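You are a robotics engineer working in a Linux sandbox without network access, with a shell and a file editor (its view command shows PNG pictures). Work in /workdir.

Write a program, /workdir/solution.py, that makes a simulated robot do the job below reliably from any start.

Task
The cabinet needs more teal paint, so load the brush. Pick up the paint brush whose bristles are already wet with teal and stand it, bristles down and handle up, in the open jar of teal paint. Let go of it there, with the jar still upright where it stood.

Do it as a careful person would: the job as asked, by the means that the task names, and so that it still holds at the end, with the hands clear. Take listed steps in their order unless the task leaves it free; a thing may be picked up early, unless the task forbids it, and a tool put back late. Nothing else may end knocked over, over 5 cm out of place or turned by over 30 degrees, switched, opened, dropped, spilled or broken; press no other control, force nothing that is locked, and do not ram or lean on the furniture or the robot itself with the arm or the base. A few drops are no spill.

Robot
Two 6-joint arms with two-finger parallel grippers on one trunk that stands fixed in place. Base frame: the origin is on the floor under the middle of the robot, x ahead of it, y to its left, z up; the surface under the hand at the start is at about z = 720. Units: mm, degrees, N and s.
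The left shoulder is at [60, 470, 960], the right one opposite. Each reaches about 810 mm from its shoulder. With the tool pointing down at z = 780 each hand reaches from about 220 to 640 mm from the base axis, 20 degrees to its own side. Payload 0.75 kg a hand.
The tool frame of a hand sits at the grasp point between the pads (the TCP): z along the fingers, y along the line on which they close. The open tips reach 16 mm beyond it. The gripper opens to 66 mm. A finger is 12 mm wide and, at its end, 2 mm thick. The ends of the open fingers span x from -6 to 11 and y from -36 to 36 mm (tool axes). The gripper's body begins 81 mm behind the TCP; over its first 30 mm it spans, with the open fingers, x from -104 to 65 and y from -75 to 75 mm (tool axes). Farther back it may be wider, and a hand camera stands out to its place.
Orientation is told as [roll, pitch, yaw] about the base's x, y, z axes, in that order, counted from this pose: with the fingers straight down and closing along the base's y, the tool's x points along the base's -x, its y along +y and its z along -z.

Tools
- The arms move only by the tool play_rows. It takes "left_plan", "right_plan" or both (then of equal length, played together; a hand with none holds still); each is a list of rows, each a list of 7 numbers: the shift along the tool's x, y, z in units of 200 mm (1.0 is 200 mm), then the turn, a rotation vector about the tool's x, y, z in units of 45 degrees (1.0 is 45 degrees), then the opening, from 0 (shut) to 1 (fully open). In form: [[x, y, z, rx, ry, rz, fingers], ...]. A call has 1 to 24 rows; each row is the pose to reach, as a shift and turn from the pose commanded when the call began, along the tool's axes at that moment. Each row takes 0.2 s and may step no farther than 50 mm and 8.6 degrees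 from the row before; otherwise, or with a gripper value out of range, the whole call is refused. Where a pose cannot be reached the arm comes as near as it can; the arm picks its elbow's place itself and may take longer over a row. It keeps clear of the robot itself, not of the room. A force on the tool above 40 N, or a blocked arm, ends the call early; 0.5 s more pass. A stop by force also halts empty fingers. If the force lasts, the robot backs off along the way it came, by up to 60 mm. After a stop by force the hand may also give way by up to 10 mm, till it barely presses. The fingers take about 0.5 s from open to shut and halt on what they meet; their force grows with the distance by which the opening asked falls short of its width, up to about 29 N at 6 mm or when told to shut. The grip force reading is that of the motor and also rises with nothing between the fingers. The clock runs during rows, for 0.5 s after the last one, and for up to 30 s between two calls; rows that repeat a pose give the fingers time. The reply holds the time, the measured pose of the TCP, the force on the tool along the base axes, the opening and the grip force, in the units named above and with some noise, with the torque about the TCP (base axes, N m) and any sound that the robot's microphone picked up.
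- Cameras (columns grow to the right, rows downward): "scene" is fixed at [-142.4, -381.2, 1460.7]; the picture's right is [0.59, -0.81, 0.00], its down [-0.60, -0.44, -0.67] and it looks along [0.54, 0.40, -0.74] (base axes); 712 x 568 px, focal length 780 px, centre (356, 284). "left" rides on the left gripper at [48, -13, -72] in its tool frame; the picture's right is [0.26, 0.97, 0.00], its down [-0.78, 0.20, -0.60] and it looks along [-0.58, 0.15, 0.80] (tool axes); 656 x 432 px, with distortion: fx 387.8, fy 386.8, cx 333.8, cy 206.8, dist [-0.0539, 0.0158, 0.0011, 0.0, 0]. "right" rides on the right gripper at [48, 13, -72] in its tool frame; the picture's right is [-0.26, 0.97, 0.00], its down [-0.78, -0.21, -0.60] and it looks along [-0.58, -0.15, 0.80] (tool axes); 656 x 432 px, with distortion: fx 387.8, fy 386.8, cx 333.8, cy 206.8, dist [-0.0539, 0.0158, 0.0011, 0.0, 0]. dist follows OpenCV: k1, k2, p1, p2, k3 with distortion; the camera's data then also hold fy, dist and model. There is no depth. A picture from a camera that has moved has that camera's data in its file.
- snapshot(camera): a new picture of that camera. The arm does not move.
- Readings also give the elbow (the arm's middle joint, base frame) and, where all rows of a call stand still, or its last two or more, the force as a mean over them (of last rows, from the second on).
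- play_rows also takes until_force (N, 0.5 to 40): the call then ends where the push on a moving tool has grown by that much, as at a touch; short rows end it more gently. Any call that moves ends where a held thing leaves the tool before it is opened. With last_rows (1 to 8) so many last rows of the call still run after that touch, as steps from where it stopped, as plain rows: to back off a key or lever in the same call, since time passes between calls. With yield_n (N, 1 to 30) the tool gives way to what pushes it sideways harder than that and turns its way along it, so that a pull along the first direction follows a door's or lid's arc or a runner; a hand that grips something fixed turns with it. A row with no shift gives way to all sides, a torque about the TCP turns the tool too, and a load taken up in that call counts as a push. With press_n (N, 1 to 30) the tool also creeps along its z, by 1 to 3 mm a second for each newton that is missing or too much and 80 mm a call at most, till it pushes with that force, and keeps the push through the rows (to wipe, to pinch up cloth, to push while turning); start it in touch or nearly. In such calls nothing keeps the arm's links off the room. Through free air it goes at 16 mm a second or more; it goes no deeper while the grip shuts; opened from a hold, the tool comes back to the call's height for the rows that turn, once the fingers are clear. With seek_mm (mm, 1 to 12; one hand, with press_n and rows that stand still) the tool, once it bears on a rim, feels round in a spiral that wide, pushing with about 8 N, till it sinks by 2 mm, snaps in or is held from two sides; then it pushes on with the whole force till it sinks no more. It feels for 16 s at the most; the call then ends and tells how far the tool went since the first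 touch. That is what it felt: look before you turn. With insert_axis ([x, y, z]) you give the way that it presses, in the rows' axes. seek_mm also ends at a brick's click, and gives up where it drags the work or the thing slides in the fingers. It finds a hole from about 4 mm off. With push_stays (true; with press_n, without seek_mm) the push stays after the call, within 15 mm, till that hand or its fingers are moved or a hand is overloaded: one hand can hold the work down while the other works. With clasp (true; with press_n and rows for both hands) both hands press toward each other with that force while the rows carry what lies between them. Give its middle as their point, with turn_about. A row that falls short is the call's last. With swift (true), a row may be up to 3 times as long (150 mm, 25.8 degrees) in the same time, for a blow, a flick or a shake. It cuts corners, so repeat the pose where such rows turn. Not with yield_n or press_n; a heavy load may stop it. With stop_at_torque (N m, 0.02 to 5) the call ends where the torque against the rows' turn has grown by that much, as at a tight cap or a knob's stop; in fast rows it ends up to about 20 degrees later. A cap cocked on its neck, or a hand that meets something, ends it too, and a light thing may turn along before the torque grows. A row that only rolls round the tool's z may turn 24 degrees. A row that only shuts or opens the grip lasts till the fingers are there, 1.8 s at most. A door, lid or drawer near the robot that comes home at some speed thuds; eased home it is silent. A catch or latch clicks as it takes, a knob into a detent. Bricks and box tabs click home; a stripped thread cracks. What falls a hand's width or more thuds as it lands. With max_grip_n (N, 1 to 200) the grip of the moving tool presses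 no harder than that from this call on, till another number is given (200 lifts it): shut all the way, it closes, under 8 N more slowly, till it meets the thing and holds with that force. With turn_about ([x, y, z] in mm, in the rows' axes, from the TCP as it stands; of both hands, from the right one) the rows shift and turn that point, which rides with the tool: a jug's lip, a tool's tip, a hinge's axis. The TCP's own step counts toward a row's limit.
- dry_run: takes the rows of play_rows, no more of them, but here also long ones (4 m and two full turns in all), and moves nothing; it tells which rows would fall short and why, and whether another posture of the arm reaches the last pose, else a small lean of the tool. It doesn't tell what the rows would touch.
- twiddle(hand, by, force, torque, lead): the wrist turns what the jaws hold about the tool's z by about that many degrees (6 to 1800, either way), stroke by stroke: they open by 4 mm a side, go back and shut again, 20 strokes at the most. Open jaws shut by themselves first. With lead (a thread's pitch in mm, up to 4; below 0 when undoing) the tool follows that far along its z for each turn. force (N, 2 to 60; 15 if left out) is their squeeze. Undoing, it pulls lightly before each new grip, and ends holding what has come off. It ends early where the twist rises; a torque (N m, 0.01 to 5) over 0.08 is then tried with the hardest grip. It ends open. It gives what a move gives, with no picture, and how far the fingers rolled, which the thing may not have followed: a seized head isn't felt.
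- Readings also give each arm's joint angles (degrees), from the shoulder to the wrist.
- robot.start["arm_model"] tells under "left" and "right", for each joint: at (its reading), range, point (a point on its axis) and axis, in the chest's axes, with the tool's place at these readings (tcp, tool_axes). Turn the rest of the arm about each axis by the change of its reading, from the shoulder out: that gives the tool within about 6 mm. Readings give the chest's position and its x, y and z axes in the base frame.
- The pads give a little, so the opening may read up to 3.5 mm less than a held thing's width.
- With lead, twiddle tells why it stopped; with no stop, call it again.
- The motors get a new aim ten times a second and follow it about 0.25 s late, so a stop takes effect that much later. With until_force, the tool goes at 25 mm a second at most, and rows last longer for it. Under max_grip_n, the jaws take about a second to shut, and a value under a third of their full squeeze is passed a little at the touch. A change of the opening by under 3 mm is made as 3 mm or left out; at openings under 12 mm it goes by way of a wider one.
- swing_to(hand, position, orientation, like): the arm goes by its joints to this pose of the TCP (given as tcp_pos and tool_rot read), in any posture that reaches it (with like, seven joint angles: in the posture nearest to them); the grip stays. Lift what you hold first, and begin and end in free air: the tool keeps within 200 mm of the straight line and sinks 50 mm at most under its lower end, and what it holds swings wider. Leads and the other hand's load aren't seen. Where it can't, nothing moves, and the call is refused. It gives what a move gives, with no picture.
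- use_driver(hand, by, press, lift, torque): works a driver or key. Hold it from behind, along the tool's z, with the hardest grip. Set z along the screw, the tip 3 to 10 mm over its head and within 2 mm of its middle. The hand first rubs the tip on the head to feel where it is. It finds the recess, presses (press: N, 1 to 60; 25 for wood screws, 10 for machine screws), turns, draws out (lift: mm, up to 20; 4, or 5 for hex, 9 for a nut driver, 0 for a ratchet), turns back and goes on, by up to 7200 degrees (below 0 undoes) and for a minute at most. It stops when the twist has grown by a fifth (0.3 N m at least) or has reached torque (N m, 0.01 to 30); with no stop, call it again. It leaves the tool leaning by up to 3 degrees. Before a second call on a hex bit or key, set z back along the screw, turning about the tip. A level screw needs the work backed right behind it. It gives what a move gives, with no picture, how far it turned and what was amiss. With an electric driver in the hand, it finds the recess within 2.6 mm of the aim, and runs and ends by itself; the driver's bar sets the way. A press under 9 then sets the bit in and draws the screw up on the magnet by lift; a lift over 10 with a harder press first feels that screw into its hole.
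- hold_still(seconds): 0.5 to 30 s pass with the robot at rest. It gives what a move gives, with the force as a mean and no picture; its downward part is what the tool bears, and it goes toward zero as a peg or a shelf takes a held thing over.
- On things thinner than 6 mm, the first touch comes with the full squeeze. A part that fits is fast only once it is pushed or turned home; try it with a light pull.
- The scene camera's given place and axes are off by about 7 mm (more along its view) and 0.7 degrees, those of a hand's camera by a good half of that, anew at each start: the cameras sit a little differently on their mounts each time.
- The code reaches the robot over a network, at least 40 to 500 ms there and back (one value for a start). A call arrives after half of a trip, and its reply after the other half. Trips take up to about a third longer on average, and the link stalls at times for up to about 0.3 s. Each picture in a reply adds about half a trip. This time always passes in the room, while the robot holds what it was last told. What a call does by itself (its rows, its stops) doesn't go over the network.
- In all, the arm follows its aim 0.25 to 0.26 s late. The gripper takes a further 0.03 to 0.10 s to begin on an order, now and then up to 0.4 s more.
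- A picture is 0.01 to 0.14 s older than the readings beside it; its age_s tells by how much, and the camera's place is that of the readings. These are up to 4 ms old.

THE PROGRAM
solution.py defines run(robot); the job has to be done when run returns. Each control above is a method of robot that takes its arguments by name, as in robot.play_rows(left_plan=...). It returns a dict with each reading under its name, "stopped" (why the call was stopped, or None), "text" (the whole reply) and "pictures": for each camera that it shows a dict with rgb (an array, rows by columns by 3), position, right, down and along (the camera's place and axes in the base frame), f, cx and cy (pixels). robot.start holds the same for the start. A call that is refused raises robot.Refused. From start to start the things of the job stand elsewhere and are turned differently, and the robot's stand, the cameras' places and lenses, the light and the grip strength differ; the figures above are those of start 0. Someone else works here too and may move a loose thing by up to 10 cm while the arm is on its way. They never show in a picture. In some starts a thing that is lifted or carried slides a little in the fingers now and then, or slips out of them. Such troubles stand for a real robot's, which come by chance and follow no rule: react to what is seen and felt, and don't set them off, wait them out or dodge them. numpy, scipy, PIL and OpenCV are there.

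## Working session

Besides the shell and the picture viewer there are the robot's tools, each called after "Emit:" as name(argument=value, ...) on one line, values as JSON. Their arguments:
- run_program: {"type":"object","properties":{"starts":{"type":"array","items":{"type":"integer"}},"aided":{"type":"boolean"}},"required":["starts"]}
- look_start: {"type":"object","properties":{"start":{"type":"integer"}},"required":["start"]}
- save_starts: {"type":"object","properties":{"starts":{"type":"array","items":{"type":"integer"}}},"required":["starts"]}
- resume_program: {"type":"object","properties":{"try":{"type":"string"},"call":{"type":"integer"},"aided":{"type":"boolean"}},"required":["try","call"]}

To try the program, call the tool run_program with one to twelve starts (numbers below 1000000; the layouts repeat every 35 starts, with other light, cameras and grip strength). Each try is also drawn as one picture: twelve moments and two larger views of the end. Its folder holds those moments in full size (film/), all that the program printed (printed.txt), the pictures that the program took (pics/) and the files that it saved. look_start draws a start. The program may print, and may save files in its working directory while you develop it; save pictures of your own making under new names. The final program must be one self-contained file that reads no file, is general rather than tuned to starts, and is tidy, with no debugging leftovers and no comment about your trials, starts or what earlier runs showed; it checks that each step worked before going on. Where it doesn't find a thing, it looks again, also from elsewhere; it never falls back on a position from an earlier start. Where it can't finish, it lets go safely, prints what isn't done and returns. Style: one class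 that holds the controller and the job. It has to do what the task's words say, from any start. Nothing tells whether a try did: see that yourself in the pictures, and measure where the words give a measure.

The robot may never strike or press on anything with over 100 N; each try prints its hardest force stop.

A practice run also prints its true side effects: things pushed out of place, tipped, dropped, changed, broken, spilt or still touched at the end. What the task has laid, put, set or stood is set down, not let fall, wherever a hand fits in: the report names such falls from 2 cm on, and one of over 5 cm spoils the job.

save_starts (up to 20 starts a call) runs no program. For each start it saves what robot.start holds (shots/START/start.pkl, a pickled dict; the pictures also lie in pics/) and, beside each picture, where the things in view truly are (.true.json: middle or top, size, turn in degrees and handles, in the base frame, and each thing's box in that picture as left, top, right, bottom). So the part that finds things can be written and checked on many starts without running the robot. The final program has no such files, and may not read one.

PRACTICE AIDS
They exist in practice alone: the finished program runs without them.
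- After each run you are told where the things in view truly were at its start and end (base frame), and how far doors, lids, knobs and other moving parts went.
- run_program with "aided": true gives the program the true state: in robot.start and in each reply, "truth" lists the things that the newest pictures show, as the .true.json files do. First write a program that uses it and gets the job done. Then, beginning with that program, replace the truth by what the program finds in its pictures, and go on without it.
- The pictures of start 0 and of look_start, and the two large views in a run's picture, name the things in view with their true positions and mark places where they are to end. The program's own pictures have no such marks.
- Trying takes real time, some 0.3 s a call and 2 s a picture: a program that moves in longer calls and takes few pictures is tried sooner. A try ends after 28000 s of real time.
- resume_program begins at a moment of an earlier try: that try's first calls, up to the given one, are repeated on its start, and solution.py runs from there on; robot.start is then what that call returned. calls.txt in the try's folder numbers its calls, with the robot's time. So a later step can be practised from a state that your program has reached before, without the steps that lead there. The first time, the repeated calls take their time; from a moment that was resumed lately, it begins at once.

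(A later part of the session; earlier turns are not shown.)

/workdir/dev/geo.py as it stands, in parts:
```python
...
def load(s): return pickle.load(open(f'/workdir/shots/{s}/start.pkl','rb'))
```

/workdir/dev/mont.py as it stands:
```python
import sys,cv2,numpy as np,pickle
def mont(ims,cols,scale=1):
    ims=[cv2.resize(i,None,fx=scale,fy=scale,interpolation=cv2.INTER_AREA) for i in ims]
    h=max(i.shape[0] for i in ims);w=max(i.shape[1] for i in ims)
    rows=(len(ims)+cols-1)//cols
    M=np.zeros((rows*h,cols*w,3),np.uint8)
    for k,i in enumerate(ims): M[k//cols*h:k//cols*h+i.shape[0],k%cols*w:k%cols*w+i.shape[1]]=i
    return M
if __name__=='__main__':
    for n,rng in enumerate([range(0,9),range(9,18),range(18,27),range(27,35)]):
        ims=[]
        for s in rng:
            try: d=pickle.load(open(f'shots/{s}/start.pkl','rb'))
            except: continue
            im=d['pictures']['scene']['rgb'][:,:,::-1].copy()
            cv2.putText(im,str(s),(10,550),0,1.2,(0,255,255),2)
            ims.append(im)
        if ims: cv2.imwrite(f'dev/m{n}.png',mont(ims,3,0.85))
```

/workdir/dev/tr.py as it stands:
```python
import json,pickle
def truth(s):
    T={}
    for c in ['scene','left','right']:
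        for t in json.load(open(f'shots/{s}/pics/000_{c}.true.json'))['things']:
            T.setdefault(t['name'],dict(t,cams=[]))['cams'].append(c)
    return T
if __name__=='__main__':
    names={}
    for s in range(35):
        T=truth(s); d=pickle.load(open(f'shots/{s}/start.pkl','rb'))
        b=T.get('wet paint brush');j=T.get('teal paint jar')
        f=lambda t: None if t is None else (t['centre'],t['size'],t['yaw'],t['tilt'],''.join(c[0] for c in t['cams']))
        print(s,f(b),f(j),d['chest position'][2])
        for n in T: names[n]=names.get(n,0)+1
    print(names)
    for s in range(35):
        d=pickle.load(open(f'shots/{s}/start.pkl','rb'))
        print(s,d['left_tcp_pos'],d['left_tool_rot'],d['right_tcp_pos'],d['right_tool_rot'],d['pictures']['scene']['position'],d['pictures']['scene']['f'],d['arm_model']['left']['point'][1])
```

View /workdir/dev/o.png

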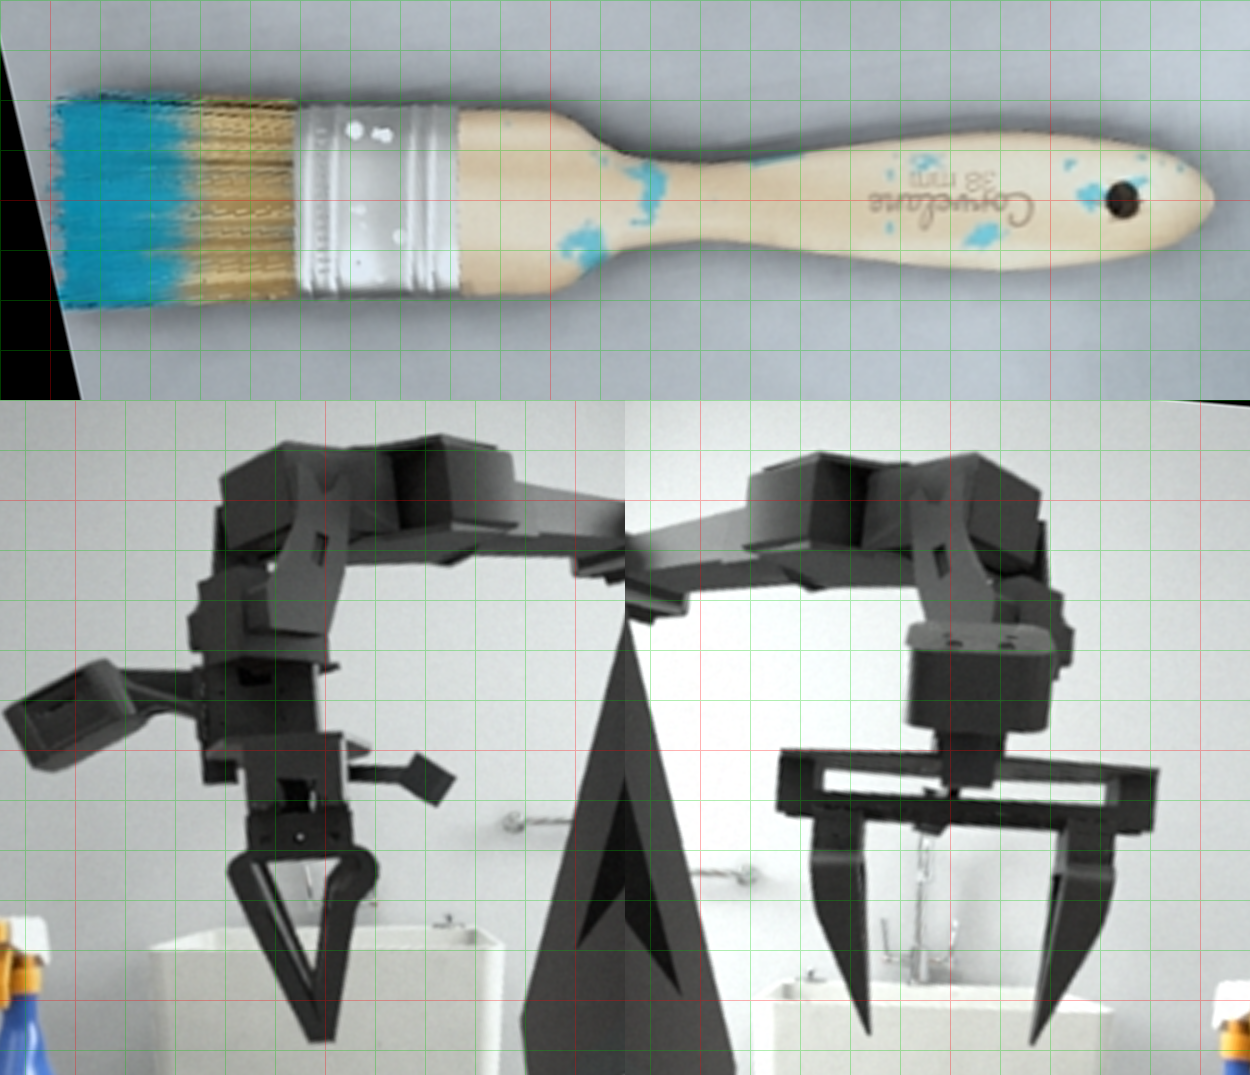

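```bash
cd /workdir; cat > dev/p_head.py <<'E'
"""Stand the teal-wet brush, bristles down, in the open jar of teal paint.

One hand takes the brush by its neck and turns it upright; the other hand's
camera watches brush and jar and guides the brush in. Lengths are in mm, angles
in degrees, poses are 4 x 4 matrices in the base frame.
"""
import itertools

import cv2
import numpy as np
from scipy.spatial.transform import Rotation

TABLE_Z = 720.0
UP = np.array([0.0, 0.0, 1.0])

# Brush frame: origin at the bristle tips, x to the handle's end, z through the flat face.
BRUSH_STATIONS = [0, 48, 80, 98, 104, 110, 116, 127, 140, 160, 185, 200, 215, 224, 228]
BRUSH_HALF_WIDTHS = [21, 19.5, 18.5, 18, 15, 10.5, 8.5, 7.5, 8.3, 11, 13.3, 12.7, 10, 5.5, 1]
BRUSH_HALF_THICKNESS = 5.5
BRUSH_AXIS_Z = TABLE_Z + 7.0
BRUSH_LENGTH = 228.0
PAINT_END, BRISTLE_END, FERRULE_END, NECK = 27.0, 48.0, 80.0, 130.0

# Jar frame: origin under its middle, on the table.
JAR_RADIUS, RIM_RADIUS, FOOT_RADIUS = 44.0, 43.0, 43.0
JAR_HEIGHT, JAR_FLOOR = 88.0, 4.0


def turn(axis, degrees):
    """Pose that turns about x (0), y (1) or z (2)."""
    c, s = np.cos(np.radians(degrees)), np.sin(np.radians(degrees))
    i, j = (axis + 1) % 3, (axis + 2) % 3
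    pose = np.eye(4)
    pose[i, i], pose[i, j], pose[j, i], pose[j, j] = c, -s, s, c
    return pose


def shift(x=0.0, y=0.0, z=0.0):
    pose = np.eye(4)
    pose[:3, 3] = x, y, z
    return pose


def apply(pose, points):
    return np.asarray(points, float) @ pose[:3, :3].T + pose[:3, 3]


def unit(vectors):
    return vectors / (np.linalg.norm(vectors, axis=-1, keepdims=True) + 1e-9)


def heading(vector):
    return np.degrees(np.arctan2(vector[1], vector[0]))


def wrap(degrees):
    return (degrees + 180.0) % 360.0 - 180.0


def twist_between(start, end):
    """Shift and rotation vector from one pose to another, in the first one's axes."""
    step = np.linalg.inv(start) @ end
    return np.r_[step[:3, 3], Rotation.from_matrix(step[:3, :3]).as_rotvec(degrees=True)]


def twisted(pose, twist):
    step = shift(*twist[:3])
    step[:3, :3] = Rotation.from_rotvec(twist[3:], degrees=True).as_matrix()
    return pose @ step


E
cat > dev/p_vision.py <<'E'
    # ------------------------------------------------------------------ pictures

    @staticmethod
    def make_view(name, picture):
        """A picture as camera pose, lens and maps of warmth (wood > 0 > teal) and darkness."""
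        rgb = cv2.GaussianBlur(picture["rgb"].astype(np.float32), (0, 0), 0.7)
        light = rgb.sum(axis=2)
        warmth = (rgb[..., 0] - rgb[..., 2]) / (light + 30)
        grey = (light > 270) & (np.abs(warmth) < 0.08)
        if grey.any():
            warmth -= np.median(warmth[grey])
        axes = np.array([picture["right"], picture["down"], picture["along"]], float).T
        pose = shift(*picture["position"])
        pose[:3, :3] = Rotation.from_matrix(axes).as_matrix()
        return {
            "name": name, "pose": pose, "warmth": warmth,
            "hidden": (light < 270) & (np.abs(warmth) < 0.06),
            "focal": np.array([picture["f"], picture.get("fy", picture["f"])]),
            "centre": np.array([picture["cx"], picture["cy"]]) - 0.5,
            "radial": np.asarray(picture.get("dist", (0.0, 0.0)))[:2],
        }

    @staticmethod
    def project(view, points):
        local = (points - view["pose"][:3, 3]) @ view["pose"][:3, :3]
        flat = local[..., :2] / np.maximum(local[..., 2:], 1.0)
        r2 = np.minimum((flat ** 2).sum(axis=-1, keepdims=True), 2.0)
        k1, k2 = view["radial"]
        return flat * (1 + r2 * (k1 + r2 * k2)) * view["focal"] + view["centre"]

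    def sample(self, view, points):
        """Warmth at these points, and whether they are in the picture and not behind the robot."""
        height, width = view["warmth"].shape
        pixel = np.rint(self.project(view, points)).astype(int)
        col, row = pixel[..., 0].clip(0, width - 1), pixel[..., 1].clip(0, height - 1)
        inside = (col == pixel[..., 0]) & (row == pixel[..., 1])
        return view["warmth"][row, col], inside & ~view["hidden"][row, col]

    @staticmethod
    def share(values, seen, doubt):
        """Mean over the seen samples, drawn towards `doubt` where few are seen."""
        weight = np.where(seen, 1.0, 0.15)
        return (np.where(seen, values, doubt) * weight).sum(axis=-1) / weight.sum(axis=-1)

    # ------------------------------------------------------------------ how the things look

    @staticmethod
    def brush_outline(poses, eye, stations, sides):
        """Points of the brush's outline as seen from `eye`, and the outward way there."""
        axis, across, tip = poses[..., None, :3, 0], poses[..., None, :3, 1], poses[..., None, :3, 3]
        outward = unit(np.cross(axis, tip - eye))
        facing = np.tanh(8 * (outward * across).sum(axis=-1, keepdims=True))
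        half = np.interp(stations, BRUSH_STATIONS, BRUSH_HALF_WIDTHS)[:, None]
        round_part = np.minimum(half, BRUSH_HALF_THICKNESS)
        reach = (half - round_part) * facing * across + round_part * outward
        return tip + stations[:, None] * axis + sides[:, None] * reach, outward

    def brush_score(self, view, poses):
        """How much each pose shows teal tips, bare bristles, a ferrule and a wooden handle (0 to 1)."""
        eye = view["pose"][:3, 3]

        def part(stations, sides, beyond=0.0):
            stations, sides = np.array(list(itertools.product(stations, sides)), float).T
            points, outward = self.brush_outline(poses, eye, stations, sides)
            return self.sample(view, points + beyond * sides[:, None] * outward)

        def wooden(warmth):
            return np.clip((warmth - 0.015) / 0.03, 0, 1)

        paint, seen_paint = part((6, 12, 18), (-0.7, 0, 0.7))
        bristle, seen_bristle = part((35, 42), (-0.7, -0.25, 0.25, 0.7))
        ferrule, seen_ferrule = part((56, 64, 72), (-0.6, 0, 0.6))
        shoulder, seen_shoulder = part((86, 92, 98), (-0.7, 0, 0.7))
        handle, seen_handle = part(range(125, 222, 12), (-0.5, 0.5))
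        beside, seen_beside = part((38, 90, 120, 140, 160, 180, 200, 220), (-1, 1), 7.0)
        return (self.share(np.clip(-paint / 0.12, 0, 1), seen_paint, 0.7)
                * self.share(np.clip(bristle / 0.08, 0, 1), seen_bristle, 0.7)
                * self.share(1 - np.clip((np.abs(ferrule) - 0.04) / 0.04, 0, 1), seen_ferrule, 0.8)
                * self.share(wooden(shoulder), seen_shoulder, 0.6)
                * self.share(wooden(handle), seen_handle, 0.6)
                * self.share(1 - 0.7 * wooden(beside), seen_beside, 0.9))

    def brush_edges(self, pose, eye):
        """Edge points, their tangents, their outward ways and the sign of the warmth inside."""
        axis, across, face = pose[:3, :3].T
        stations = np.repeat(np.r_[4:23:4, 32:46:3, 84:225:4], 2).astype(float)
        sides = np.resize([-1.0, 1.0], len(stations))
        points, outward = self.brush_outline(pose, eye, stations, sides)
        ahead, _ = self.brush_outline(pose, eye, stations + 2, sides)
        edges = [(points, ahead - points, sides[:, None] * outward, np.sign(stations - PAINT_END))]
        near_face = face * np.tanh(4 * unit(eye - pose[:3, 3]) @ face) * BRUSH_HALF_THICKNESS
        for station, way, sign, half, lift in ((1.0, -1, -1, 14, 0), (PAINT_END, -1, 1, 14, 1),
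                                               (BRISTLE_END, 1, 1, 13, 1), (FERRULE_END, -1, 1, 13, 1),
                                               (BRUSH_LENGTH - 0.5, 1, 1, 1, 0)):
            line = pose[:3, 3] + station * axis + lift * near_face + np.linspace(-half, half, 5)[:, None] * across
            edges.append((line, np.tile(across, (5, 1)), np.tile(way * axis, (5, 1)), np.full(5, sign)))
        return [np.concatenate(column) for column in zip(*edges)]

    @staticmethod
    def jar_outline(eyes, count, grow=0.0):
        """Closed outline in the jar's frame as seen from `eyes`: far rim, side, near foot, side."""
        bearing = np.arctan2(eyes[..., 1:2], eyes[..., 0:1])
        distance = np.hypot(eyes[..., 0:1], eyes[..., 1:2])
        tangent = np.arccos(np.minimum(JAR_RADIUS / (distance + 1e-9), 0.99))
        arc, side = np.linspace(-1, 1, 2 * count), np.linspace(12, 60, count)
        ones = np.ones(count)
        angle = bearing + np.concatenate([np.pi + arc * (np.pi - tangent), -tangent * ones,
                                          arc * tangent, tangent * ones], axis=-1)
        radius = grow + np.repeat([RIM_RADIUS, JAR_RADIUS, FOOT_RADIUS, JAR_RADIUS], [2 * count, count] * 2)
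        height = np.r_[np.full(2 * count, JAR_HEIGHT - 1 + grow), side[::-1],
                       np.full(2 * count, JAR_FLOOR - grow), side]
        return np.stack([radius * np.cos(angle), radius * np.sin(angle), height + 0 * angle], axis=-1)

    def jar_score(self, view, poses):
        """How much each upright pose shows a teal mouth and body with no teal around them (0 to 1)."""
        feet = poses[:, None, :3, 3]
        eyes = view["pose"][:3, 3] - poses[:, :3, 3]
        angle = np.linspace(0, 2 * np.pi, 16, endpoint=False)
        mouth = np.c_[37 * np.cos(angle), 37 * np.sin(angle), np.full(16, JAR_HEIGHT - 2)]

        def teal(points, doubt):
            warmth, seen = self.sample(view, feet + points)
            return self.share(np.clip((-warmth - 0.03) / 0.05, 0, 1), seen, doubt), seen.mean(axis=-1)

        inside, mouth_seen = teal(mouth, 0.0)
        body, body_seen = teal(self.jar_outline(eyes, 5, -4.0), 0.3)
        around, _ = teal(self.jar_outline(eyes, 5, 5.0), 0.3)
        return inside * body * (1 - around) * np.minimum(1, (mouth_seen + body_seen) / 1.5) ** 2

    def jar_edges(self, pose, eye):
        local_eye = apply(np.linalg.inv(pose), eye)
        points = apply(pose, self.jar_outline(local_eye, 14))
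        tangents = np.concatenate([np.gradient(run, axis=0) for run in np.split(points, [28, 42, 70])])
        outward = points - apply(pose, [0, 0, JAR_HEIGHT / 2])
        return points, tangents, outward, np.full(len(points), -1)

    # ------------------------------------------------------------------ fitting a thing to pictures

    def match_edges(self, view, edges, pose, reach_mm):
        """Seek the model's edges in the picture; gives model points, image normals and found offsets."""
        eye = view["pose"][:3, 3]
        points, tangents, outward, signs = edges(pose, eye)
        pixels = self.project(view, points)
        along = unit(self.project(view, points + unit(tangents)) - pixels)
        normals = np.c_[-along[:, 1], along[:, 0]]
        normals *= np.sign(((self.project(view, points + unit(outward)) - pixels) * normals).sum(1))[:, None]
        reach = int(max(3, reach_mm * view["focal"][0] / np.linalg.norm(points.mean(axis=0) - eye)))
        steps = np.arange(-reach - 2, reach + 3)
        lines = (pixels[:, None] + steps[:, None] * normals[:, None]).astype(np.float32)
        profile = cv2.remap(view["warmth"], lines[..., 0], lines[..., 1], cv2.INTER_LINEAR,
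                            borderMode=cv2.BORDER_REPLICATE) * signs[:, None]
        drop = profile[:, :-2] - profile[:, 2:]
        inner, peaks = profile[:, :-4], drop[:, 1:-1]
        usable = (peaks >= drop[:, :-2]) & (peaks >= drop[:, 2:]) & (peaks > 0.012) & (inner > 0.02)
        merit = np.where(usable, np.sqrt(np.abs(peaks)) / (1 + (steps[2:-2] / reach) ** 2), 0)
        best, index = merit.argmax(axis=1), np.arange(len(points))
        before, at, after = (drop[index, best + k] for k in range(3))
        offsets = steps[best + 2] + 0.5 * (after - before) / np.maximum(2 * at - before - after, 1e-6)
        size = np.array(view["warmth"].shape[::-1])
        found = (merit.max(axis=1) > 0) & ((pixels > 3) & (pixels < size - 4)).all(axis=1)
        targets = (pixels * normals).sum(axis=1) + offsets
        return view, apply(np.linalg.inv(pose), points[found]), normals[found], targets[found]

    def solve_pose(self, matches, pose, prior, spread, scale):
        """Robust least squares on matched edges, held near `prior`; also gives how many edges agree."""
        def misses(candidate):
            return np.concatenate([(self.project(view, apply(candidate, points)) * normals).sum(axis=1) - targets
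                                   for view, points, normals, targets in matches])

        def residuals(candidate):
            return np.r_[misses(candidate), twist_between(prior, candidate) / spread]

        for _ in range(6):
            error = residuals(pose)
            slopes = np.array([residuals(twisted(pose, 0.01 * step)) - error for step in np.eye(6)]).T / 0.01
            weights = np.r_[0.3 / (1 + (error[:-6] / scale) ** 2), np.ones(6)]
            weighted = slopes.T * weights
            pose = twisted(pose, -np.linalg.solve(weighted @ slopes, weighted @ error))
        return pose, int((np.abs(misses(pose)) < 1.5).sum())

    def fit(self, view, edges, pose, spread):
        prior, agreeing = pose, 0
        for reach_mm, scale in ((9, 4.0), (6, 2.0), (4, 1.2), (2.5, 0.8)):
            matches = [self.match_edges(view, edges, pose, reach_mm)]
            pose, agreeing = self.solve_pose(matches, pose, prior, np.array(spread, float), scale)
        return pose, agreeing

    @staticmethod
    def best_pose(score, view, poses):
        if not len(poses):
            return None, 0.0
        scores = np.concatenate([score(view, poses[k:k + 4000]) for k in range(0, len(poses), 4000)])
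        return poses[scores.argmax()], float(scores.max())

    @staticmethod
    def grid(low, high, step, z):
        xs, ys = np.meshgrid(np.arange(low[0], high[0], step), np.arange(low[1], high[1], step))
        return np.c_[xs.ravel(), ys.ravel(), np.full(xs.size, z)]

    @staticmethod
    def placed(turns, positions):
        poses = np.array(np.broadcast_to(turns, (len(positions), 4, 4)))
        poses[:, :3, 3] = positions
        return poses

    def find_jar(self, view, near=None, within=140.0):
        """Pose of the jar as this view has it, or None."""
        low, high = WORK_AREA if near is None else (near[:2] - within, near[:2] + within)
        levels = (0,) if view["name"] == "scene" else (-24, -12, 0, 12, 24)
        feet = np.concatenate([self.grid(low, high, 5.0, TABLE_Z + level) for level in levels])
        warmth, _ = self.sample(view, feet[:, None] + [[x, y, JAR_HEIGHT] for x in (-25, 25) for y in (-25, 25)])
        feet = feet[(warmth < -0.05).sum(axis=1) >= 2]
        pose, score = self.best_pose(self.jar_score, view, self.placed(np.eye(4), feet))
        self.note("jar", view, pose, score)
        if score < 0.3:
            return None
        tilt = 0.7 if view["name"] == "scene" else 4.0
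        pose, agreeing = self.fit(view, self.jar_edges, pose, (30, 30, 5 * tilt, tilt, tilt, 0.01))
        self.note("jarfit", view, pose, agreeing)
        return pose if agreeing >= 36 else None

    def find_lying_brush(self, view, near=None, within=150.0):
        """Pose of the wet brush on the table as this view has it, or None."""
        low, high = WORK_AREA if near is None else (near[:2] - within, near[:2] + within)
        levels = (0,) if view["name"] == "scene" else (-15, 0, 15)
        spots = np.concatenate([self.grid(low, high, 5.0, BRUSH_AXIS_Z + level) for level in levels])
        warmth, seen = self.sample(view, spots)
        spots = spots[seen & (warmth > 0.06)]
        poses = []
        for yaw in range(0, 360, 4):
            turned = turn(2, yaw)
            tips = spots - (PAINT_END + BRISTLE_END) / 2 * turned[:3, 0]
            warmth, seen = self.sample(view, tips + PAINT_END / 2 * turned[:3, 0])
            poses.append(self.placed(turned, tips[seen & (warmth < -0.08)]))
        return self.confirm_lying_brush(view, np.concatenate(poses), 0.4)

    def confirm_lying_brush(self, view, poses, least_score):
        pose, score = self.best_pose(self.brush_score, view, poses)
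        self.note("brush", view, pose, score)
        if score < least_score:
            return None
        tilt = 0.7 if view["name"] == "scene" else 4.0
        pose, agreeing = self.fit(view, self.brush_edges, pose, (30, 30, 5 * tilt, tilt, tilt, 10))
        self.note("brushfit", view, pose, agreeing)
        return pose if agreeing >= 40 else None

E
cat > dev/t_vis.py <<'E'
import sys,time,pickle,json
sys.path.insert(0,'/workdir/dev')
from mont import mont
from tr import truth
src=open('dev/p_head.py').read()+"WORK_AREA=(np.array([90.,-480]),np.array([720.,520]))\nclass V:\n    def note(s,k,v,p,sc): s.n[k]=(p,sc)\n"+open('dev/p_vision.py').read()
exec(src)
v=V()
def draw(im,view,edges,pose,col):
    pts=edges(pose,view['pose'][:3,3])[0]
    for u in v.project(view,pts): cv2.circle(im,(int(u[0]*16),int(u[1]*16)),12,col,-1,cv2.LINE_AA,4)
if __name__=='__main__':
  cams=sys.argv[1].split(',')
  for s in range(35):
    d=pickle.load(open(f'shots/{s}/start.pkl','rb'));T=truth(s)
    b=T['wet paint brush'];j=T['teal paint jar']
    for c in cams:
        v.n={};t=time.time();view=v.make_view(c,d['pictures'][c])
        J=v.find_jar(view);Bp=v.find_lying_brush(view)
        o=f"{s} {c[0]} J {v.n['jar'][1]:.2f} {v.n.get('jarfit',(0,0))[1]} "
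        if J is not None: o+=str(np.round(J[:3,3]-[*j['centre'][:2],720]).astype(int))
        o+=f" B {v.n['brush'][1]:.2f} {v.n.get('brushfit',(0,0))[1]} "
        if Bp is not None: o+=str(np.round(apply(Bp,[114,0,0])-b['centre']).astype(int))+f" {wrap(heading(-Bp[:3,0])-b['yaw']):.1f}"
        print(o,f'{time.time()-t:.1f}s')
E
python3 dev/t_vis.py scene
```

```text
0 s J 0.93 67 [ 0 -7  1] B 0.99 111 [-1 -8  2] -0.1 0.1s
1 s J 0.60 30  B 0.89 92 [-3  8  2] -0.1 0.1s
2 s J 0.79 67 [ 3 -2  2] B 0.97 111 [5 0 2] -0.4 0.1s
3 s J 0.86 72 [18  8 -3] B 1.00 95 [13  7 -1] 0.8 0.1s
4 s J 1.00 83 [ 4 10 -1] B 0.94 112 [1 7 0] 0.4 0.1s
5 s J 0.94 68 [-2 12 -1] B 0.65 60 [-1 11  0] 0.9 0.1s
6 s J 0.69 65 [ 5 -3  3] B 0.92 99 [1 0 2] 1.3 0.1s
7 s J 0.47 52 [-1  9  3] B 0.95 63 [-3 10  2] -0.5 0.1s
8 s J 0.75 67 [11 -7  0] B 0.52 95 [11 -9 -1] 0.1 0.2s
9 s J 1.00 83 [12  3  0] B 0.98 112 [14  5  2] -0.3 0.1s
10 s J 0.99 65 [ 6 -4  3] B 0.92 100 [ 3 -1  2] 0.4 0.1s
11 s J 0.82 68 [-2 11 -1] B 0.97 107 [-1 10  1] -0.8 0.1s
12 s J 0.43 26  B 1.00 109 [-7  4  0] -0.5 0.1s
13 s J 0.84 68 [-2 -3  1] B 0.92 108 [-4 -3  2] 0.6 0.1s
14 s J 1.00 78 [2 4 1] B 0.96 113 [3 4 3] -0.3 0.1s
15 s J 0.62 54 [6 3 0] B 0.86 100 [1 2 0] 0.1 0.1s
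16 s J 0.66 36 [-32 -13  -2] B 0.90 77 [-5  2  3] -0.5 0.1s
17 s J 0.62 51 [6 9 0] B 0.99 104 [6 6 0] -0.3 0.1s
18 s J 0.99 80 [5 2 1] B 0.87 108 [7 1 2] 0.3 0.1s
19 s J 0.84 67 [-12  -4   2] B 0.97 85 [-12  -2   3] -0.5 0.1s
20 s J 0.97 71 [-2  3  0] B 0.89 97 [-2  2  1] 0.3 0.1s
21 s J 0.97 67 [-15  14   3] B 0.94 98 [-12  22   5] -1.1 0.1s
22 s J 0.74 68 [-3  8  3] B 0.93 104 [-2  6  3] -0.7 0.1s
23 s J 0.85 64 [-5  2  0] B 0.96 106 [-4  1  2] 0.4 0.1s
24 s J 0.59 45 [-10   4  -2] B 0.93 110 [2 0 2] -0.5 0.1s
25 s J 0.99 84 [ 2 -7  3] B 0.92 89 [  2 -10   2] -0.4 0.1s
26 s J 0.97 71 [ -5 -15  -4] B 0.91 108 [ -3 -19   0] 0.4 0.1s
27 s J 0.98 78 [20 -2 -2] B 0.96 95 [23 -4 -1] -0.6 0.1s
28 s J 0.81 69 [ 6 -9  5] B 0.91 64 [  3 -12   1] -0.1 0.1s
29 s J 0.75 45 [ -6 -12   3] B 0.94 63 [-7 -7  2] -1.2 0.1s
30 s J 0.85 70 [-8  4  0] B 0.91 99 [-4  0  2] 0.1 0.1s
31 s J 0.72 56 [ 4 -7 -1] B 1.00 113 [ 1 -7  1] 0.2 0.1s
32 s J 0.95 66 [ 1 -4  4] B 0.99 84 [-5 -3  2] 1.0 0.1s
33 s J 0.58 51 [ 4 12 -1] B 0.94 110 [ 4 13  1] -0.4 0.1s
34 s J 0.99 69 [ 4  2 -2] B 0.73 107 [5 1 1] 0.5 0.1s
```

```bash
cd /workdir; cat > dev/e3.py <<'E'
from t_vis import *
ims=[]
for s in [1,12,16,24,7,29]:
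    d=pickle.load(open(f'shots/{s}/start.pkl','rb'));p=d['pictures']['scene'];v.n={}
    view=v.make_view('scene',p);v.find_jar(view);P=v.n['jarfit'][0]
    c=v.project(view,apply(P,[0,0,44])).astype(int);k=2.0
    M=np.array([[k,0,-k*(c[0]-75)],[0,k,-k*(c[1]-75)]])
    im=cv2.warpAffine(p['rgb'][:,:,::-1],M,(300,300),flags=cv2.INTER_CUBIC)
    w=cv2.warpAffine(np.clip(170+view['warmth']*500,0,255).astype(np.uint8),M,(300,300));w=cv2.cvtColor(w,8)
    for u in v.project(view,v.jar_edges(P,view['pose'][:3,3])[0]):
        u=M@[*u,1];cv2.circle(w,(int(u[0]),int(u[1])),1,(0,0,255),-1)
    ims.append(np.vstack([im,w]))
cv2.imwrite('dev/o.png',np.hstack(ims))
E
python3 dev/e3.py
```

```text
(no output)
```

View /workdir/dev/o.png

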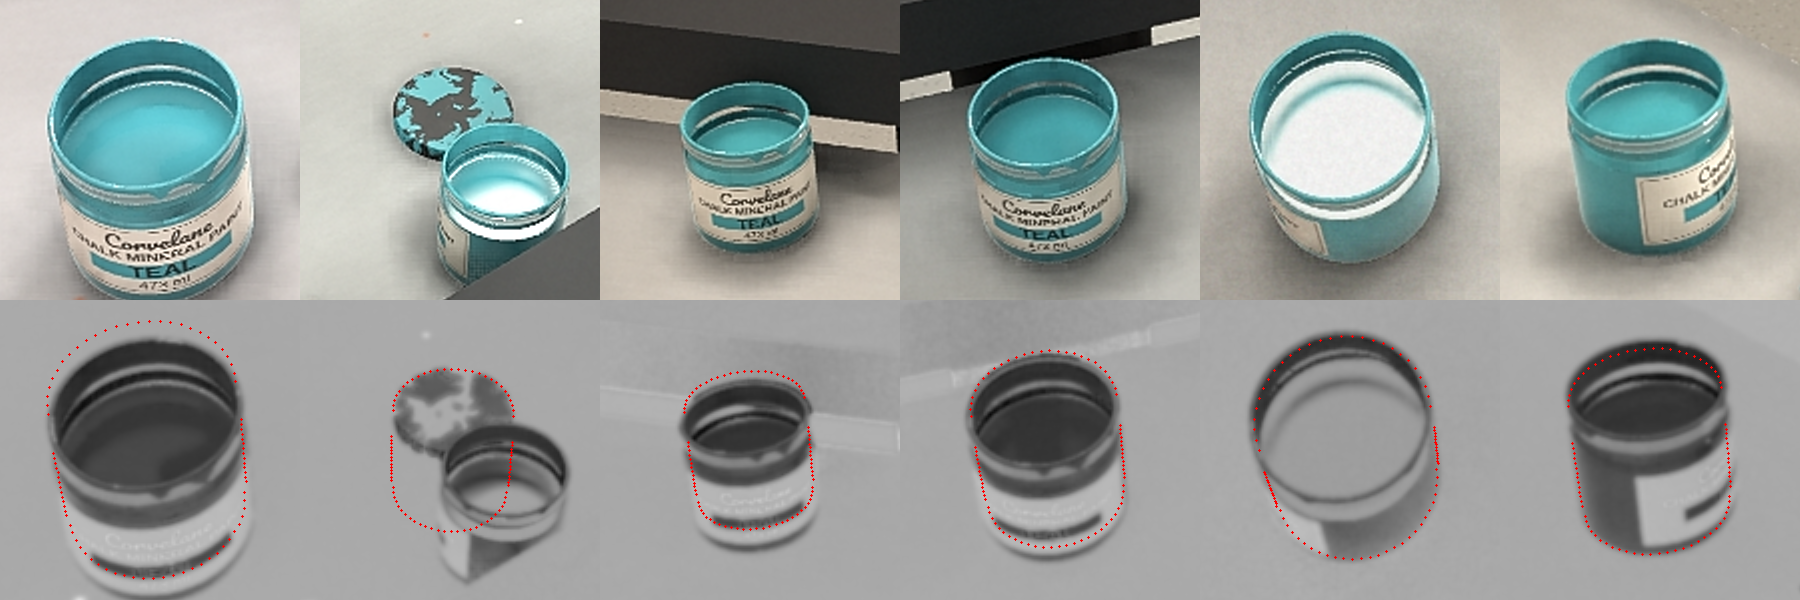

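```bash
cd /workdir; python3 - <<'E'
s=open('dev/p_vision.py').read()
a=s.index('    def jar_score(');b=s.index('    # ------------------------------------------------------------------ fitting')
s=s[:a]+'''    def jar_score(self, view, poses):
        """How much each upright pose shows a teal rim, foot and sides with no teal around them (0 to 1)."""
        feet = poses[:, None, :3, 3]
        eyes = view["pose"][:3, 3] - poses[:, :3, 3]
        angle = np.linspace(0, 2 * np.pi, 20, endpoint=False)
        circle = np.c_[np.cos(angle), np.sin(angle), 0 * angle]

        def teal(points):
            warmth, seen = self.sample(view, feet + points)
            return np.clip((-warmth - 0.02) / 0.06, 0, 1), np.clip((warmth - 0.02) / 0.02, 0, 1), seen

        paint, label, seen = teal(self.jar_outline(eyes, 6, -2.5))
        around, _, _ = teal(self.jar_outline(eyes, 6, 3.5))
        rim_edge, body_edge = slice(0, 12), slice(12, None)
        border = paint * (1 - around)
        rim = self.share(border[:, rim_edge], seen[:, rim_edge], 0.0)
        body = self.share(np.maximum(border, 0.6 * label)[:, body_edge], seen[:, body_edge], 0.2)
        ring = teal((RIM_RADIUS - 1.5) * circle + (JAR_HEIGHT - 2) * UP)[0].mean(axis=-1)
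        mouth = teal(30 * circle + JAR_HEIGHT * UP)[0].mean(axis=-1)
        return rim * (0.2 + 0.8 * body) * ring * (0.7 + 0.3 * mouth) * np.minimum(1, seen.mean(axis=-1) / 0.6)

    def jar_edges(self, pose, eye):
        """Like brush_edges; along the sides the edge is either teal paint or the warm label."""
        points = apply(pose, self.jar_outline(apply(np.linalg.inv(pose), eye), 14))
        tangents = np.concatenate([np.gradient(run, axis=0) for run in np.split(points, [28, 42, 70])])
        outward = points - apply(pose, [0, 0, JAR_HEIGHT / 2])
        order = np.r_[0:84, 28:42, 70:84]
        return points[order], tangents[order], outward[order], np.where(np.arange(len(order)) < 84, -1, 1)

'''+s[b:]
a=s.index('        levels = (0,) if view["name"] == "scene" else (-24');b=s.index('        self.note("jar"')
s=s[:a]+'''        levels = (0,) if view["name"] == "scene" else np.arange(-27, 28, 9)
        feet = np.concatenate([self.grid(low, high, 3.0, TABLE_Z + level) for level in levels])
        for x, y in ((0, 1), (0, -1), (1, 0), (-1, 0)):
            spokes = [[x * radius, y * radius, JAR_HEIGHT - 2] for radius in (35, 39, 43)]
            feet = feet[self.sample(view, feet[:, None] + spokes)[0].min(axis=1) < -0.03]
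        pose, score = self.best_pose(self.jar_score, view, self.placed(np.eye(4), feet))
'''+s[b:]
s=s.replace("((9, 4.0), (6, 2.0), (4, 1.2), (2.5, 0.8))","((6, 3.0), (4.5, 2.0), (3, 1.2), (2.5, 0.8))")
open('dev/p_vision.py','w').write(s)
E
python3 dev/t_vis.py scene | awk '{printf "%s | ", $0; if (NR%2==0) print ""}'
cat > dev/e4.py <<'E'
from t_vis import *
import glob
def loadpic(f):
    p=json.load(open(f.replace('.png','.json')));p['rgb']=cv2.imread(f)[:,:,::-1].copy();return p
if __name__=='__main__':
  ims=[]
  for f in ['runs/005_start1/pics/029_right.png','runs/004_start1/pics/046_right.png','runs/004_start1/pics/038_left.png','runs/004_start1/pics/048_right.png']:
    p=loadpic(f);v.n={}
    view=v.make_view('right',p);v.find_jar(view,np.array([394,-77.]));print(v.n['jar'][1],v.n['jarfit'][1]);P=v.n['jarfit'][0];print(twist_between(shift(394,-77,720),P).round(1))
    c=v.project(view,apply(P,[0,0,44])).astype(int);k=2.0
    M=np.array([[k,0,-k*(c[0]-112)],[0,k,-k*(c[1]-112)]])
    im=cv2.warpAffine(p['rgb'][:,:,::-1],M,(450,450),flags=cv2.INTER_CUBIC)
    for u in v.project(view,v.jar_edges(P,view['pose'][:3,3])[0]):
        u=M@[*u,1];cv2.circle(im,(int(u[0]),int(u[1])),1,(0,0,255),-1)
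    a=np.linspace(0,6.28,60)
    for u in v.project(view,apply(P,np.c_[43*np.cos(a),43*np.sin(a),88+0*a])):
        u=M@[*u,1];cv2.circle(im,(int(u[0]),int(u[1])),1,(0,255,255),-1)
    ims.append(im)
  cv2.imwrite('dev/o.png',np.hstack(ims))
E
python3 dev/e4.py
```

```text
0 s J 0.83 68 [ 0 -7  1] B 0.99 111 [-1 -8  2] -0.1 0.1s | 1 s J 0.54 60 [-4  8  1] B 0.89 92 [-3  8  2] -0.1 0.2s | 
2 s J 0.73 72 [ 3 -1  2] B 0.97 112 [5 0 2] -0.4 0.1s | 3 s J 0.81 74 [18  8 -3] B 1.00 94 [13  7 -1] 0.8 0.1s | 
4 s J 0.92 83 [ 4 10 -1] B 0.94 112 [1 7 0] 0.4 0.2s | 5 s J 0.85 69 [-2 12 -1] B 0.65 62 [-1 11  0] 1.0 0.1s | 
6 s J 0.57 69 [ 5 -3  3] B 0.92 99 [1 0 2] 1.3 0.1s | 7 s J 0.56 49 [-1  9  3] B 0.95 64 [-2 10  2] -0.5 0.1s | 
8 s J 0.69 69 [10 -7  0] B 0.52 95 [11 -9 -1] 0.1 0.3s | 9 s J 0.93 83 [12  3  0] B 0.98 111 [14  5  2] -0.3 0.1s | 
10 s J 0.78 66 [ 7 -5  4] B 0.92 99 [ 3 -1  2] 0.4 0.1s | 11 s J 0.75 68 [-2 11 -1] B 0.97 107 [-1 10  1] -0.8 0.1s | 
12 s J 0.27 0  B 1.00 109 [-7  4  0] -0.5 0.1s | 13 s J 0.73 73 [-2 -3  0] B 0.92 109 [-4 -3  2] 0.6 0.1s | 
14 s J 0.91 78 [2 4 1] B 0.96 113 [3 4 3] -0.3 0.1s | 15 s J 0.49 56 [6 3 0] B 0.86 100 [1 2 0] 0.1 0.1s | 
16 s J 0.38 38 [-31 -15  -2] B 0.90 75 [-5  2  3] -0.5 0.1s | 17 s J 0.61 60 [6 9 0] B 0.99 104 [6 6 0] -0.3 0.1s | 
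18 s J 0.96 81 [5 2 1] B 0.87 108 [7 1 2] 0.3 0.1s | 19 s J 0.72 66 [-12  -4   2] B 0.97 84 [-12  -2   3] -0.5 0.1s | 
20 s J 0.83 78 [-2  3  1] B 0.89 98 [-2  2  1] 0.3 0.1s | 21 s J 0.72 67 [-15  14   3] B 0.94 99 [-12  22   5] -1.0 0.1s | 
22 s J 0.53 75 [-3  8  3] B 0.93 104 [-2  6  3] -0.7 0.1s | 23 s J 0.81 70 [-5  2  0] B 0.96 106 [-4  1  2] 0.4 0.1s | 
24 s J 0.44 37 [-16   2  -2] B 0.93 110 [2 0 2] -0.5 0.1s | 25 s J 0.99 77 [ 1 -7  3] B 0.92 89 [  2 -10   2] -0.4 0.1s | 
26 s J 0.92 71 [ -5 -15  -4] B 0.91 108 [ -3 -19   0] 0.4 0.1s | 27 s J 0.90 78 [20 -2 -2] B 0.96 96 [23 -4 -1] -0.6 0.1s | 
28 s J 0.78 69 [ 6 -9  5] B 0.91 64 [  3 -12   1] -0.1 0.1s | 29 s J 0.56 45 [ -6 -12   3] B 0.94 64 [-7 -7  2] -1.2 0.1s | 
30 s J 0.66 74 [-8  4  1] B 0.91 101 [-4  0  2] 0.1 0.1s | 31 s J 0.62 57 [ 4 -7 -1] B 1.00 113 [ 1 -7  1] 0.2 0.1s | 
32 s J 0.85 69 [ 1 -4  4] B 0.99 84 [-5 -3  2] 1.0 0.1s | 33 s J 0.46 55 [ 4 13 -1] B 0.94 110 [ 4 13  1] -0.4 0.2s | 
34 s J 0.84 69 [ 4  2 -2] B 0.73 107 [5 1 1] 0.5 0.1s | 0.7802380129716249 77
[-8.9 -4.2 -6.  -1.6  1.9 -0. ]
0.9427377144495648 79
[  7.8 -19.9   1.5  -2.6   0.6  -0. ]
0.7885333629661596 69
[13.1  3.9 18.9 -3.1 -1.8  0. ]
0.995775486032168 79
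[  5.2 -12.    0.4   0.6   1.1  -0. ]
```

View /workdir/dev/o.png

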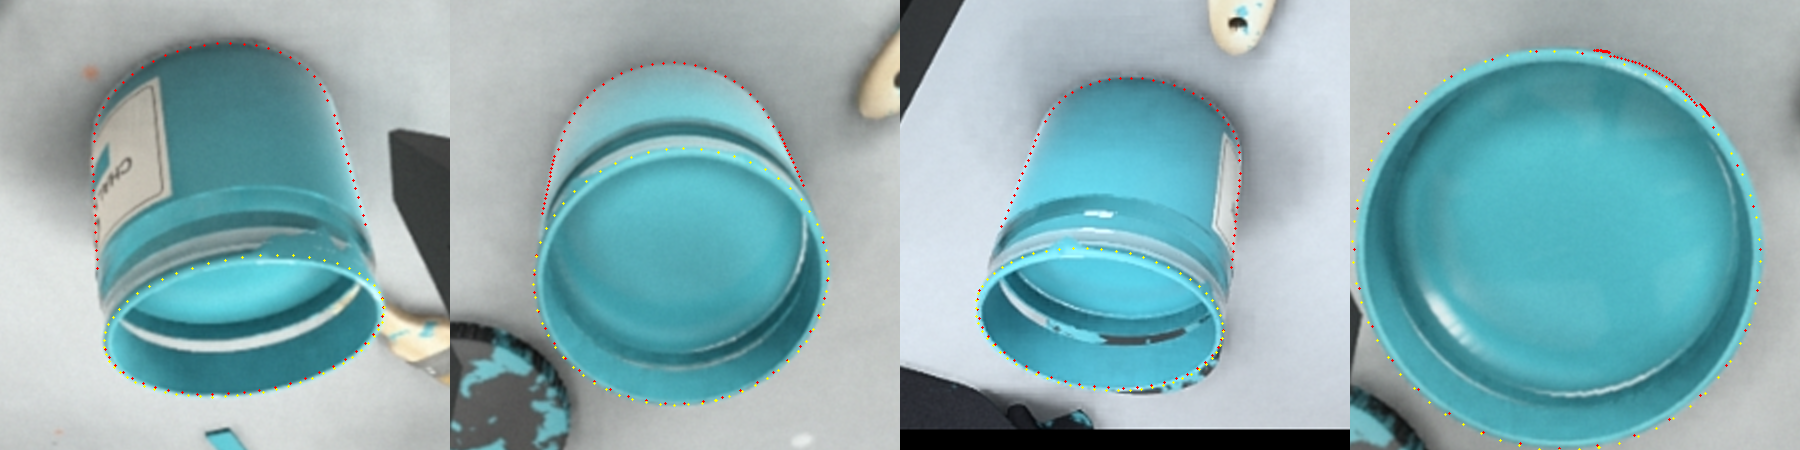

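```bash
cd /workdir; cat > dev/e5.py <<'E'
from t_vis import *
ims=[]
for s,off in [(16,(-3,2)),(24,(2,0)),(12,(-7,4)),(29,(-7,-7))]:
    d=pickle.load(open(f'shots/{s}/start.pkl','rb'));p=d['pictures']['scene'];v.n={}
    j=truth(s)['teal paint jar']['centre']
    view=v.make_view('scene',p);v.find_jar(view);print(s,v.n['jar'][0][:2,3]-j[:2],v.n['jar'][1])
    g=v.grid(np.array(j[:2])+off-6,np.array(j[:2])+off+6,1.,720.)
    P,sc=v.best_pose(v.jar_score,view,v.placed(np.eye(4),g));print(P[:2,3]-j[:2],sc)
    c=v.project(view,apply(P,[0,0,44])).astype(int);k=3.5
    M=np.array([[k,0,-k*(c[0]-64)],[0,k,-k*(c[1]-64)]])
    w=cv2.warpAffine(np.clip(170+view['warmth']*700,0,255).astype(np.uint8),M,(450,450));w=cv2.cvtColor(w,8)
    for gr,col in((-2.5,(0,0,255)),(3.5,(0,255,0))):
      for u in v.project(view,P[:3,3]+v.jar_outline(view['pose'][:3,3]-P[:3,3],6,gr)):
        u=M@[*u,1];cv2.circle(w,(int(u[0]),int(u[1])),2,col,-1)
    a=np.linspace(0,6.28,20)
    for u in v.project(view,apply(P,np.c_[41.5*np.cos(a),41.5*np.sin(a),86+0*a])):
        u=M@[*u,1];cv2.circle(w,(int(u[0]),int(u[1])),2,(0,255,255),-1)
    ims.append(w)
cv2.imwrite('dev/o.png',np.hstack(ims))
E
python3 dev/e5.py
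```

```text
16 [-25. -11.] 0.37593998176176224
[-2. -2.] 0.14838912757633926
24 [-10.   1.] 0.4364436254909881
[-3.  2.] 0.4424517714300358
12 [-9.  8.] 0.26640246175143056
[-8.  7.] 0.29686351876869355
29 [-13. -20.] 0.5584700376105152
[-13. -13.] 0.18093479201669402
```

View /workdir/dev/o.png

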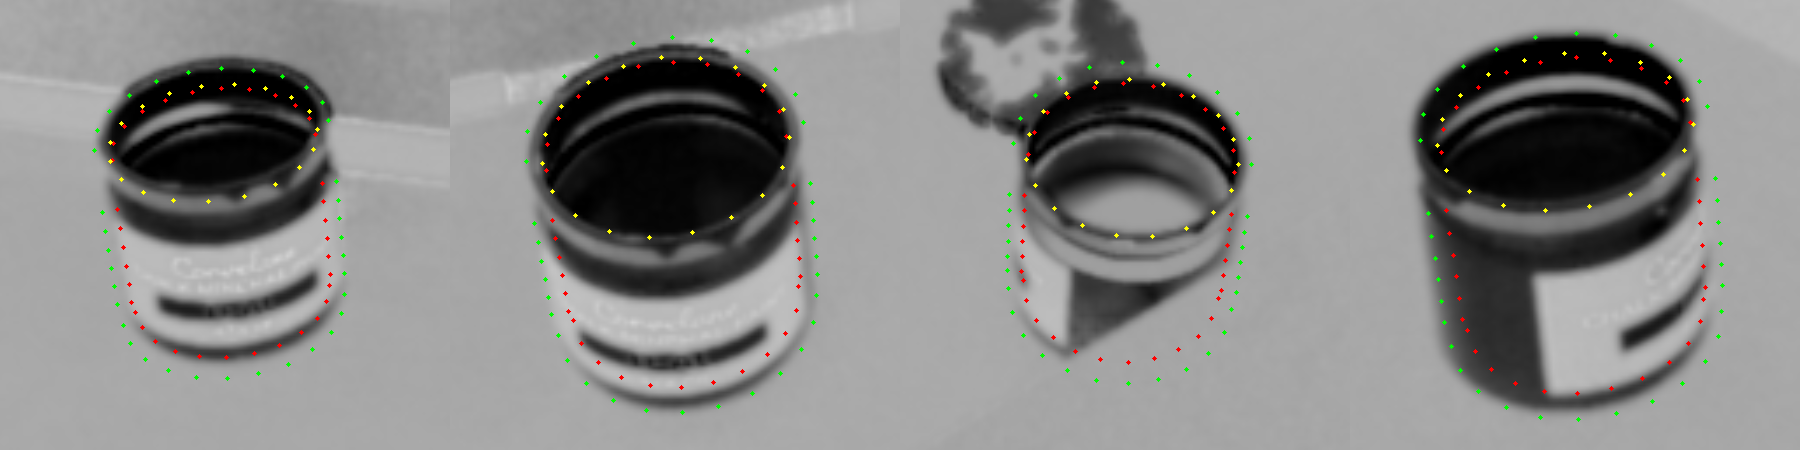

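```bash
cd /workdir; cat > dev/e6.py <<'E'
from t_vis import *
from scipy.optimize import least_squares
data=[]
for s in range(35):
    if s in (16,24,12,29,7): continue
    d=pickle.load(open(f'shots/{s}/start.pkl','rb'));v.n={}
    view=v.make_view('scene',d['pictures']['scene']);P=v.find_jar(view)
    j=truth(s)['teal paint jar']['centre']
    _,pts,n,t=v.match_edges(view,v.jar_edges,P,5)
    e=view['pose'][:3,3]-P[:3,3];el=np.degrees(np.arctan2(e[2]-44,np.hypot(e[0],e[1])))
    r=(t-(v.project(view,apply(P,pts))*n).sum(1))*np.linalg.norm(e)/view['focal'][0]
    g=np.where(pts[:,2]>80,0,np.where(pts[:,2]<6,2,1))
    print(s,round(el),[round(float(np.median(r[g==k])),1) if (g==k).any() else None for k in range(3)],twist_between(shift(j[0],j[1],720),P).round(1)[2:5],end=' | ' if s%2 else '\n')
    data.append((view,P,pts,n,t,g))
def res(x):
    out=[]
    for i,(view,P,pts,n,t,g) in enumerate(data):
        q=pts.copy();q[:,:2]=unit(q[:,:2])*x[[0,1,2]][g][:,None];q[g==0,2]=x[3];q[g==2,2]=x[4]
        y=x[5+3*i:8+3*i]
        out+=[(v.project(view,q+[*P[:2,3],720]+y)*n).sum(1)-t,[y[2]/8]]
    return np.concatenate(out)
r=least_squares(res,np.r_[43,44,43,87,4,np.zeros(3*len(data))],loss='cauchy',f_scale=0.7);print();print(r.x[:5],np.mean(r.x[7::3]),np.median(abs(r.fun)))
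E
python3 dev/e6.py
```

```text
0 56 [0.1, -0.8, 0.3] [0.9 0.1 0.3]
1 52 [-0.1, -0.3, 0.2] [ 1.4 -0.  -0.1] | 2 51 [0.3, -0.4, 0.2] [ 1.8 -0.1 -0.2]
3 38 [-0.2, -0.9, -0.1] [-2.6  0.2  0.2] | 4 46 [-0.2, -1.1, -0.1] [-0.9 -0.1  0.1]
5 67 [-0.1, -0.1, -0.1] [-1.3  0.2 -0. ] | 6 52 [0.3, -0.0, 0.3] [ 2.7 -0.  -0.2]
8 42 [0.2, -0.8, 0.2] [-0. -0.  0.]
9 55 [0.4, -0.5, 0.2] [ 0.4  0.1 -0. ] | 10 47 [0.6, -0.5, 0.2] [ 4.4 -0.1 -0. ]
11 56 [-0.3, -1.1, -0.4] [-1.4 -0.1  0.1] | 13 47 [0.3, -0.9, 0.4] [ 0.5 -0.  -0.1] | 14 59 [0.2, -0.2, 0.2] [ 1.2  0.3 -0.2]
15 50 [0.3, -1.5, 0.3] [0.4 0.1 0. ] | 17 43 [0.0, -0.4, 0.1] [ 0.3  0.  -0. ] | 18 54 [0.2, -0.4, 0.1] [ 1.  -0.1 -0. ]
19 55 [0.3, -0.3, 0.3] [ 1.6  0.2 -0. ] | 20 51 [0.2, 0.1, 0.2] [ 0.7 -0.  -0.1]
21 47 [2.1, -0.4, 0.4] [ 2.6 -0.1 -0.1] | 22 43 [0.4, -0.7, 0.4] [ 3.2  0.  -0.3]
23 50 [-0.0, -0.1, 0.1] [ 0.1  0.  -0. ] | 25 60 [0.1, 0.7, 0.2] [ 2.7  0.3 -0.1] | 26 47 [-0.6, -2.0, -0.3] [-4.   0.2  0. ]
27 63 [-0.3, -0.8, -0.1] [-1.6  0.1  0.1] | 28 38 [1.0, -0.1, 0.5] [ 4.9 -0.   0. ]
30 41 [0.1, -0.5, 0.2] [ 0.6  0.2 -0.1]
31 58 [-0.1, -1.6, -0.9] [-0.8 -0.1 -0.2] | 32 53 [0.4, 0.2, 0.2] [ 4.   0.2 -0.2]
33 50 [-0.2, -1.3, 0.2] [-0.7  0.2 -0. ] | 34 40 [-0.3, -1.0, -0.1] [-1.9 -0.   0. ]

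[41.42185282 42.99135931 42.58661233 96.10049101 11.70742046] -0.012341589771813618 0.2570870065925135
```

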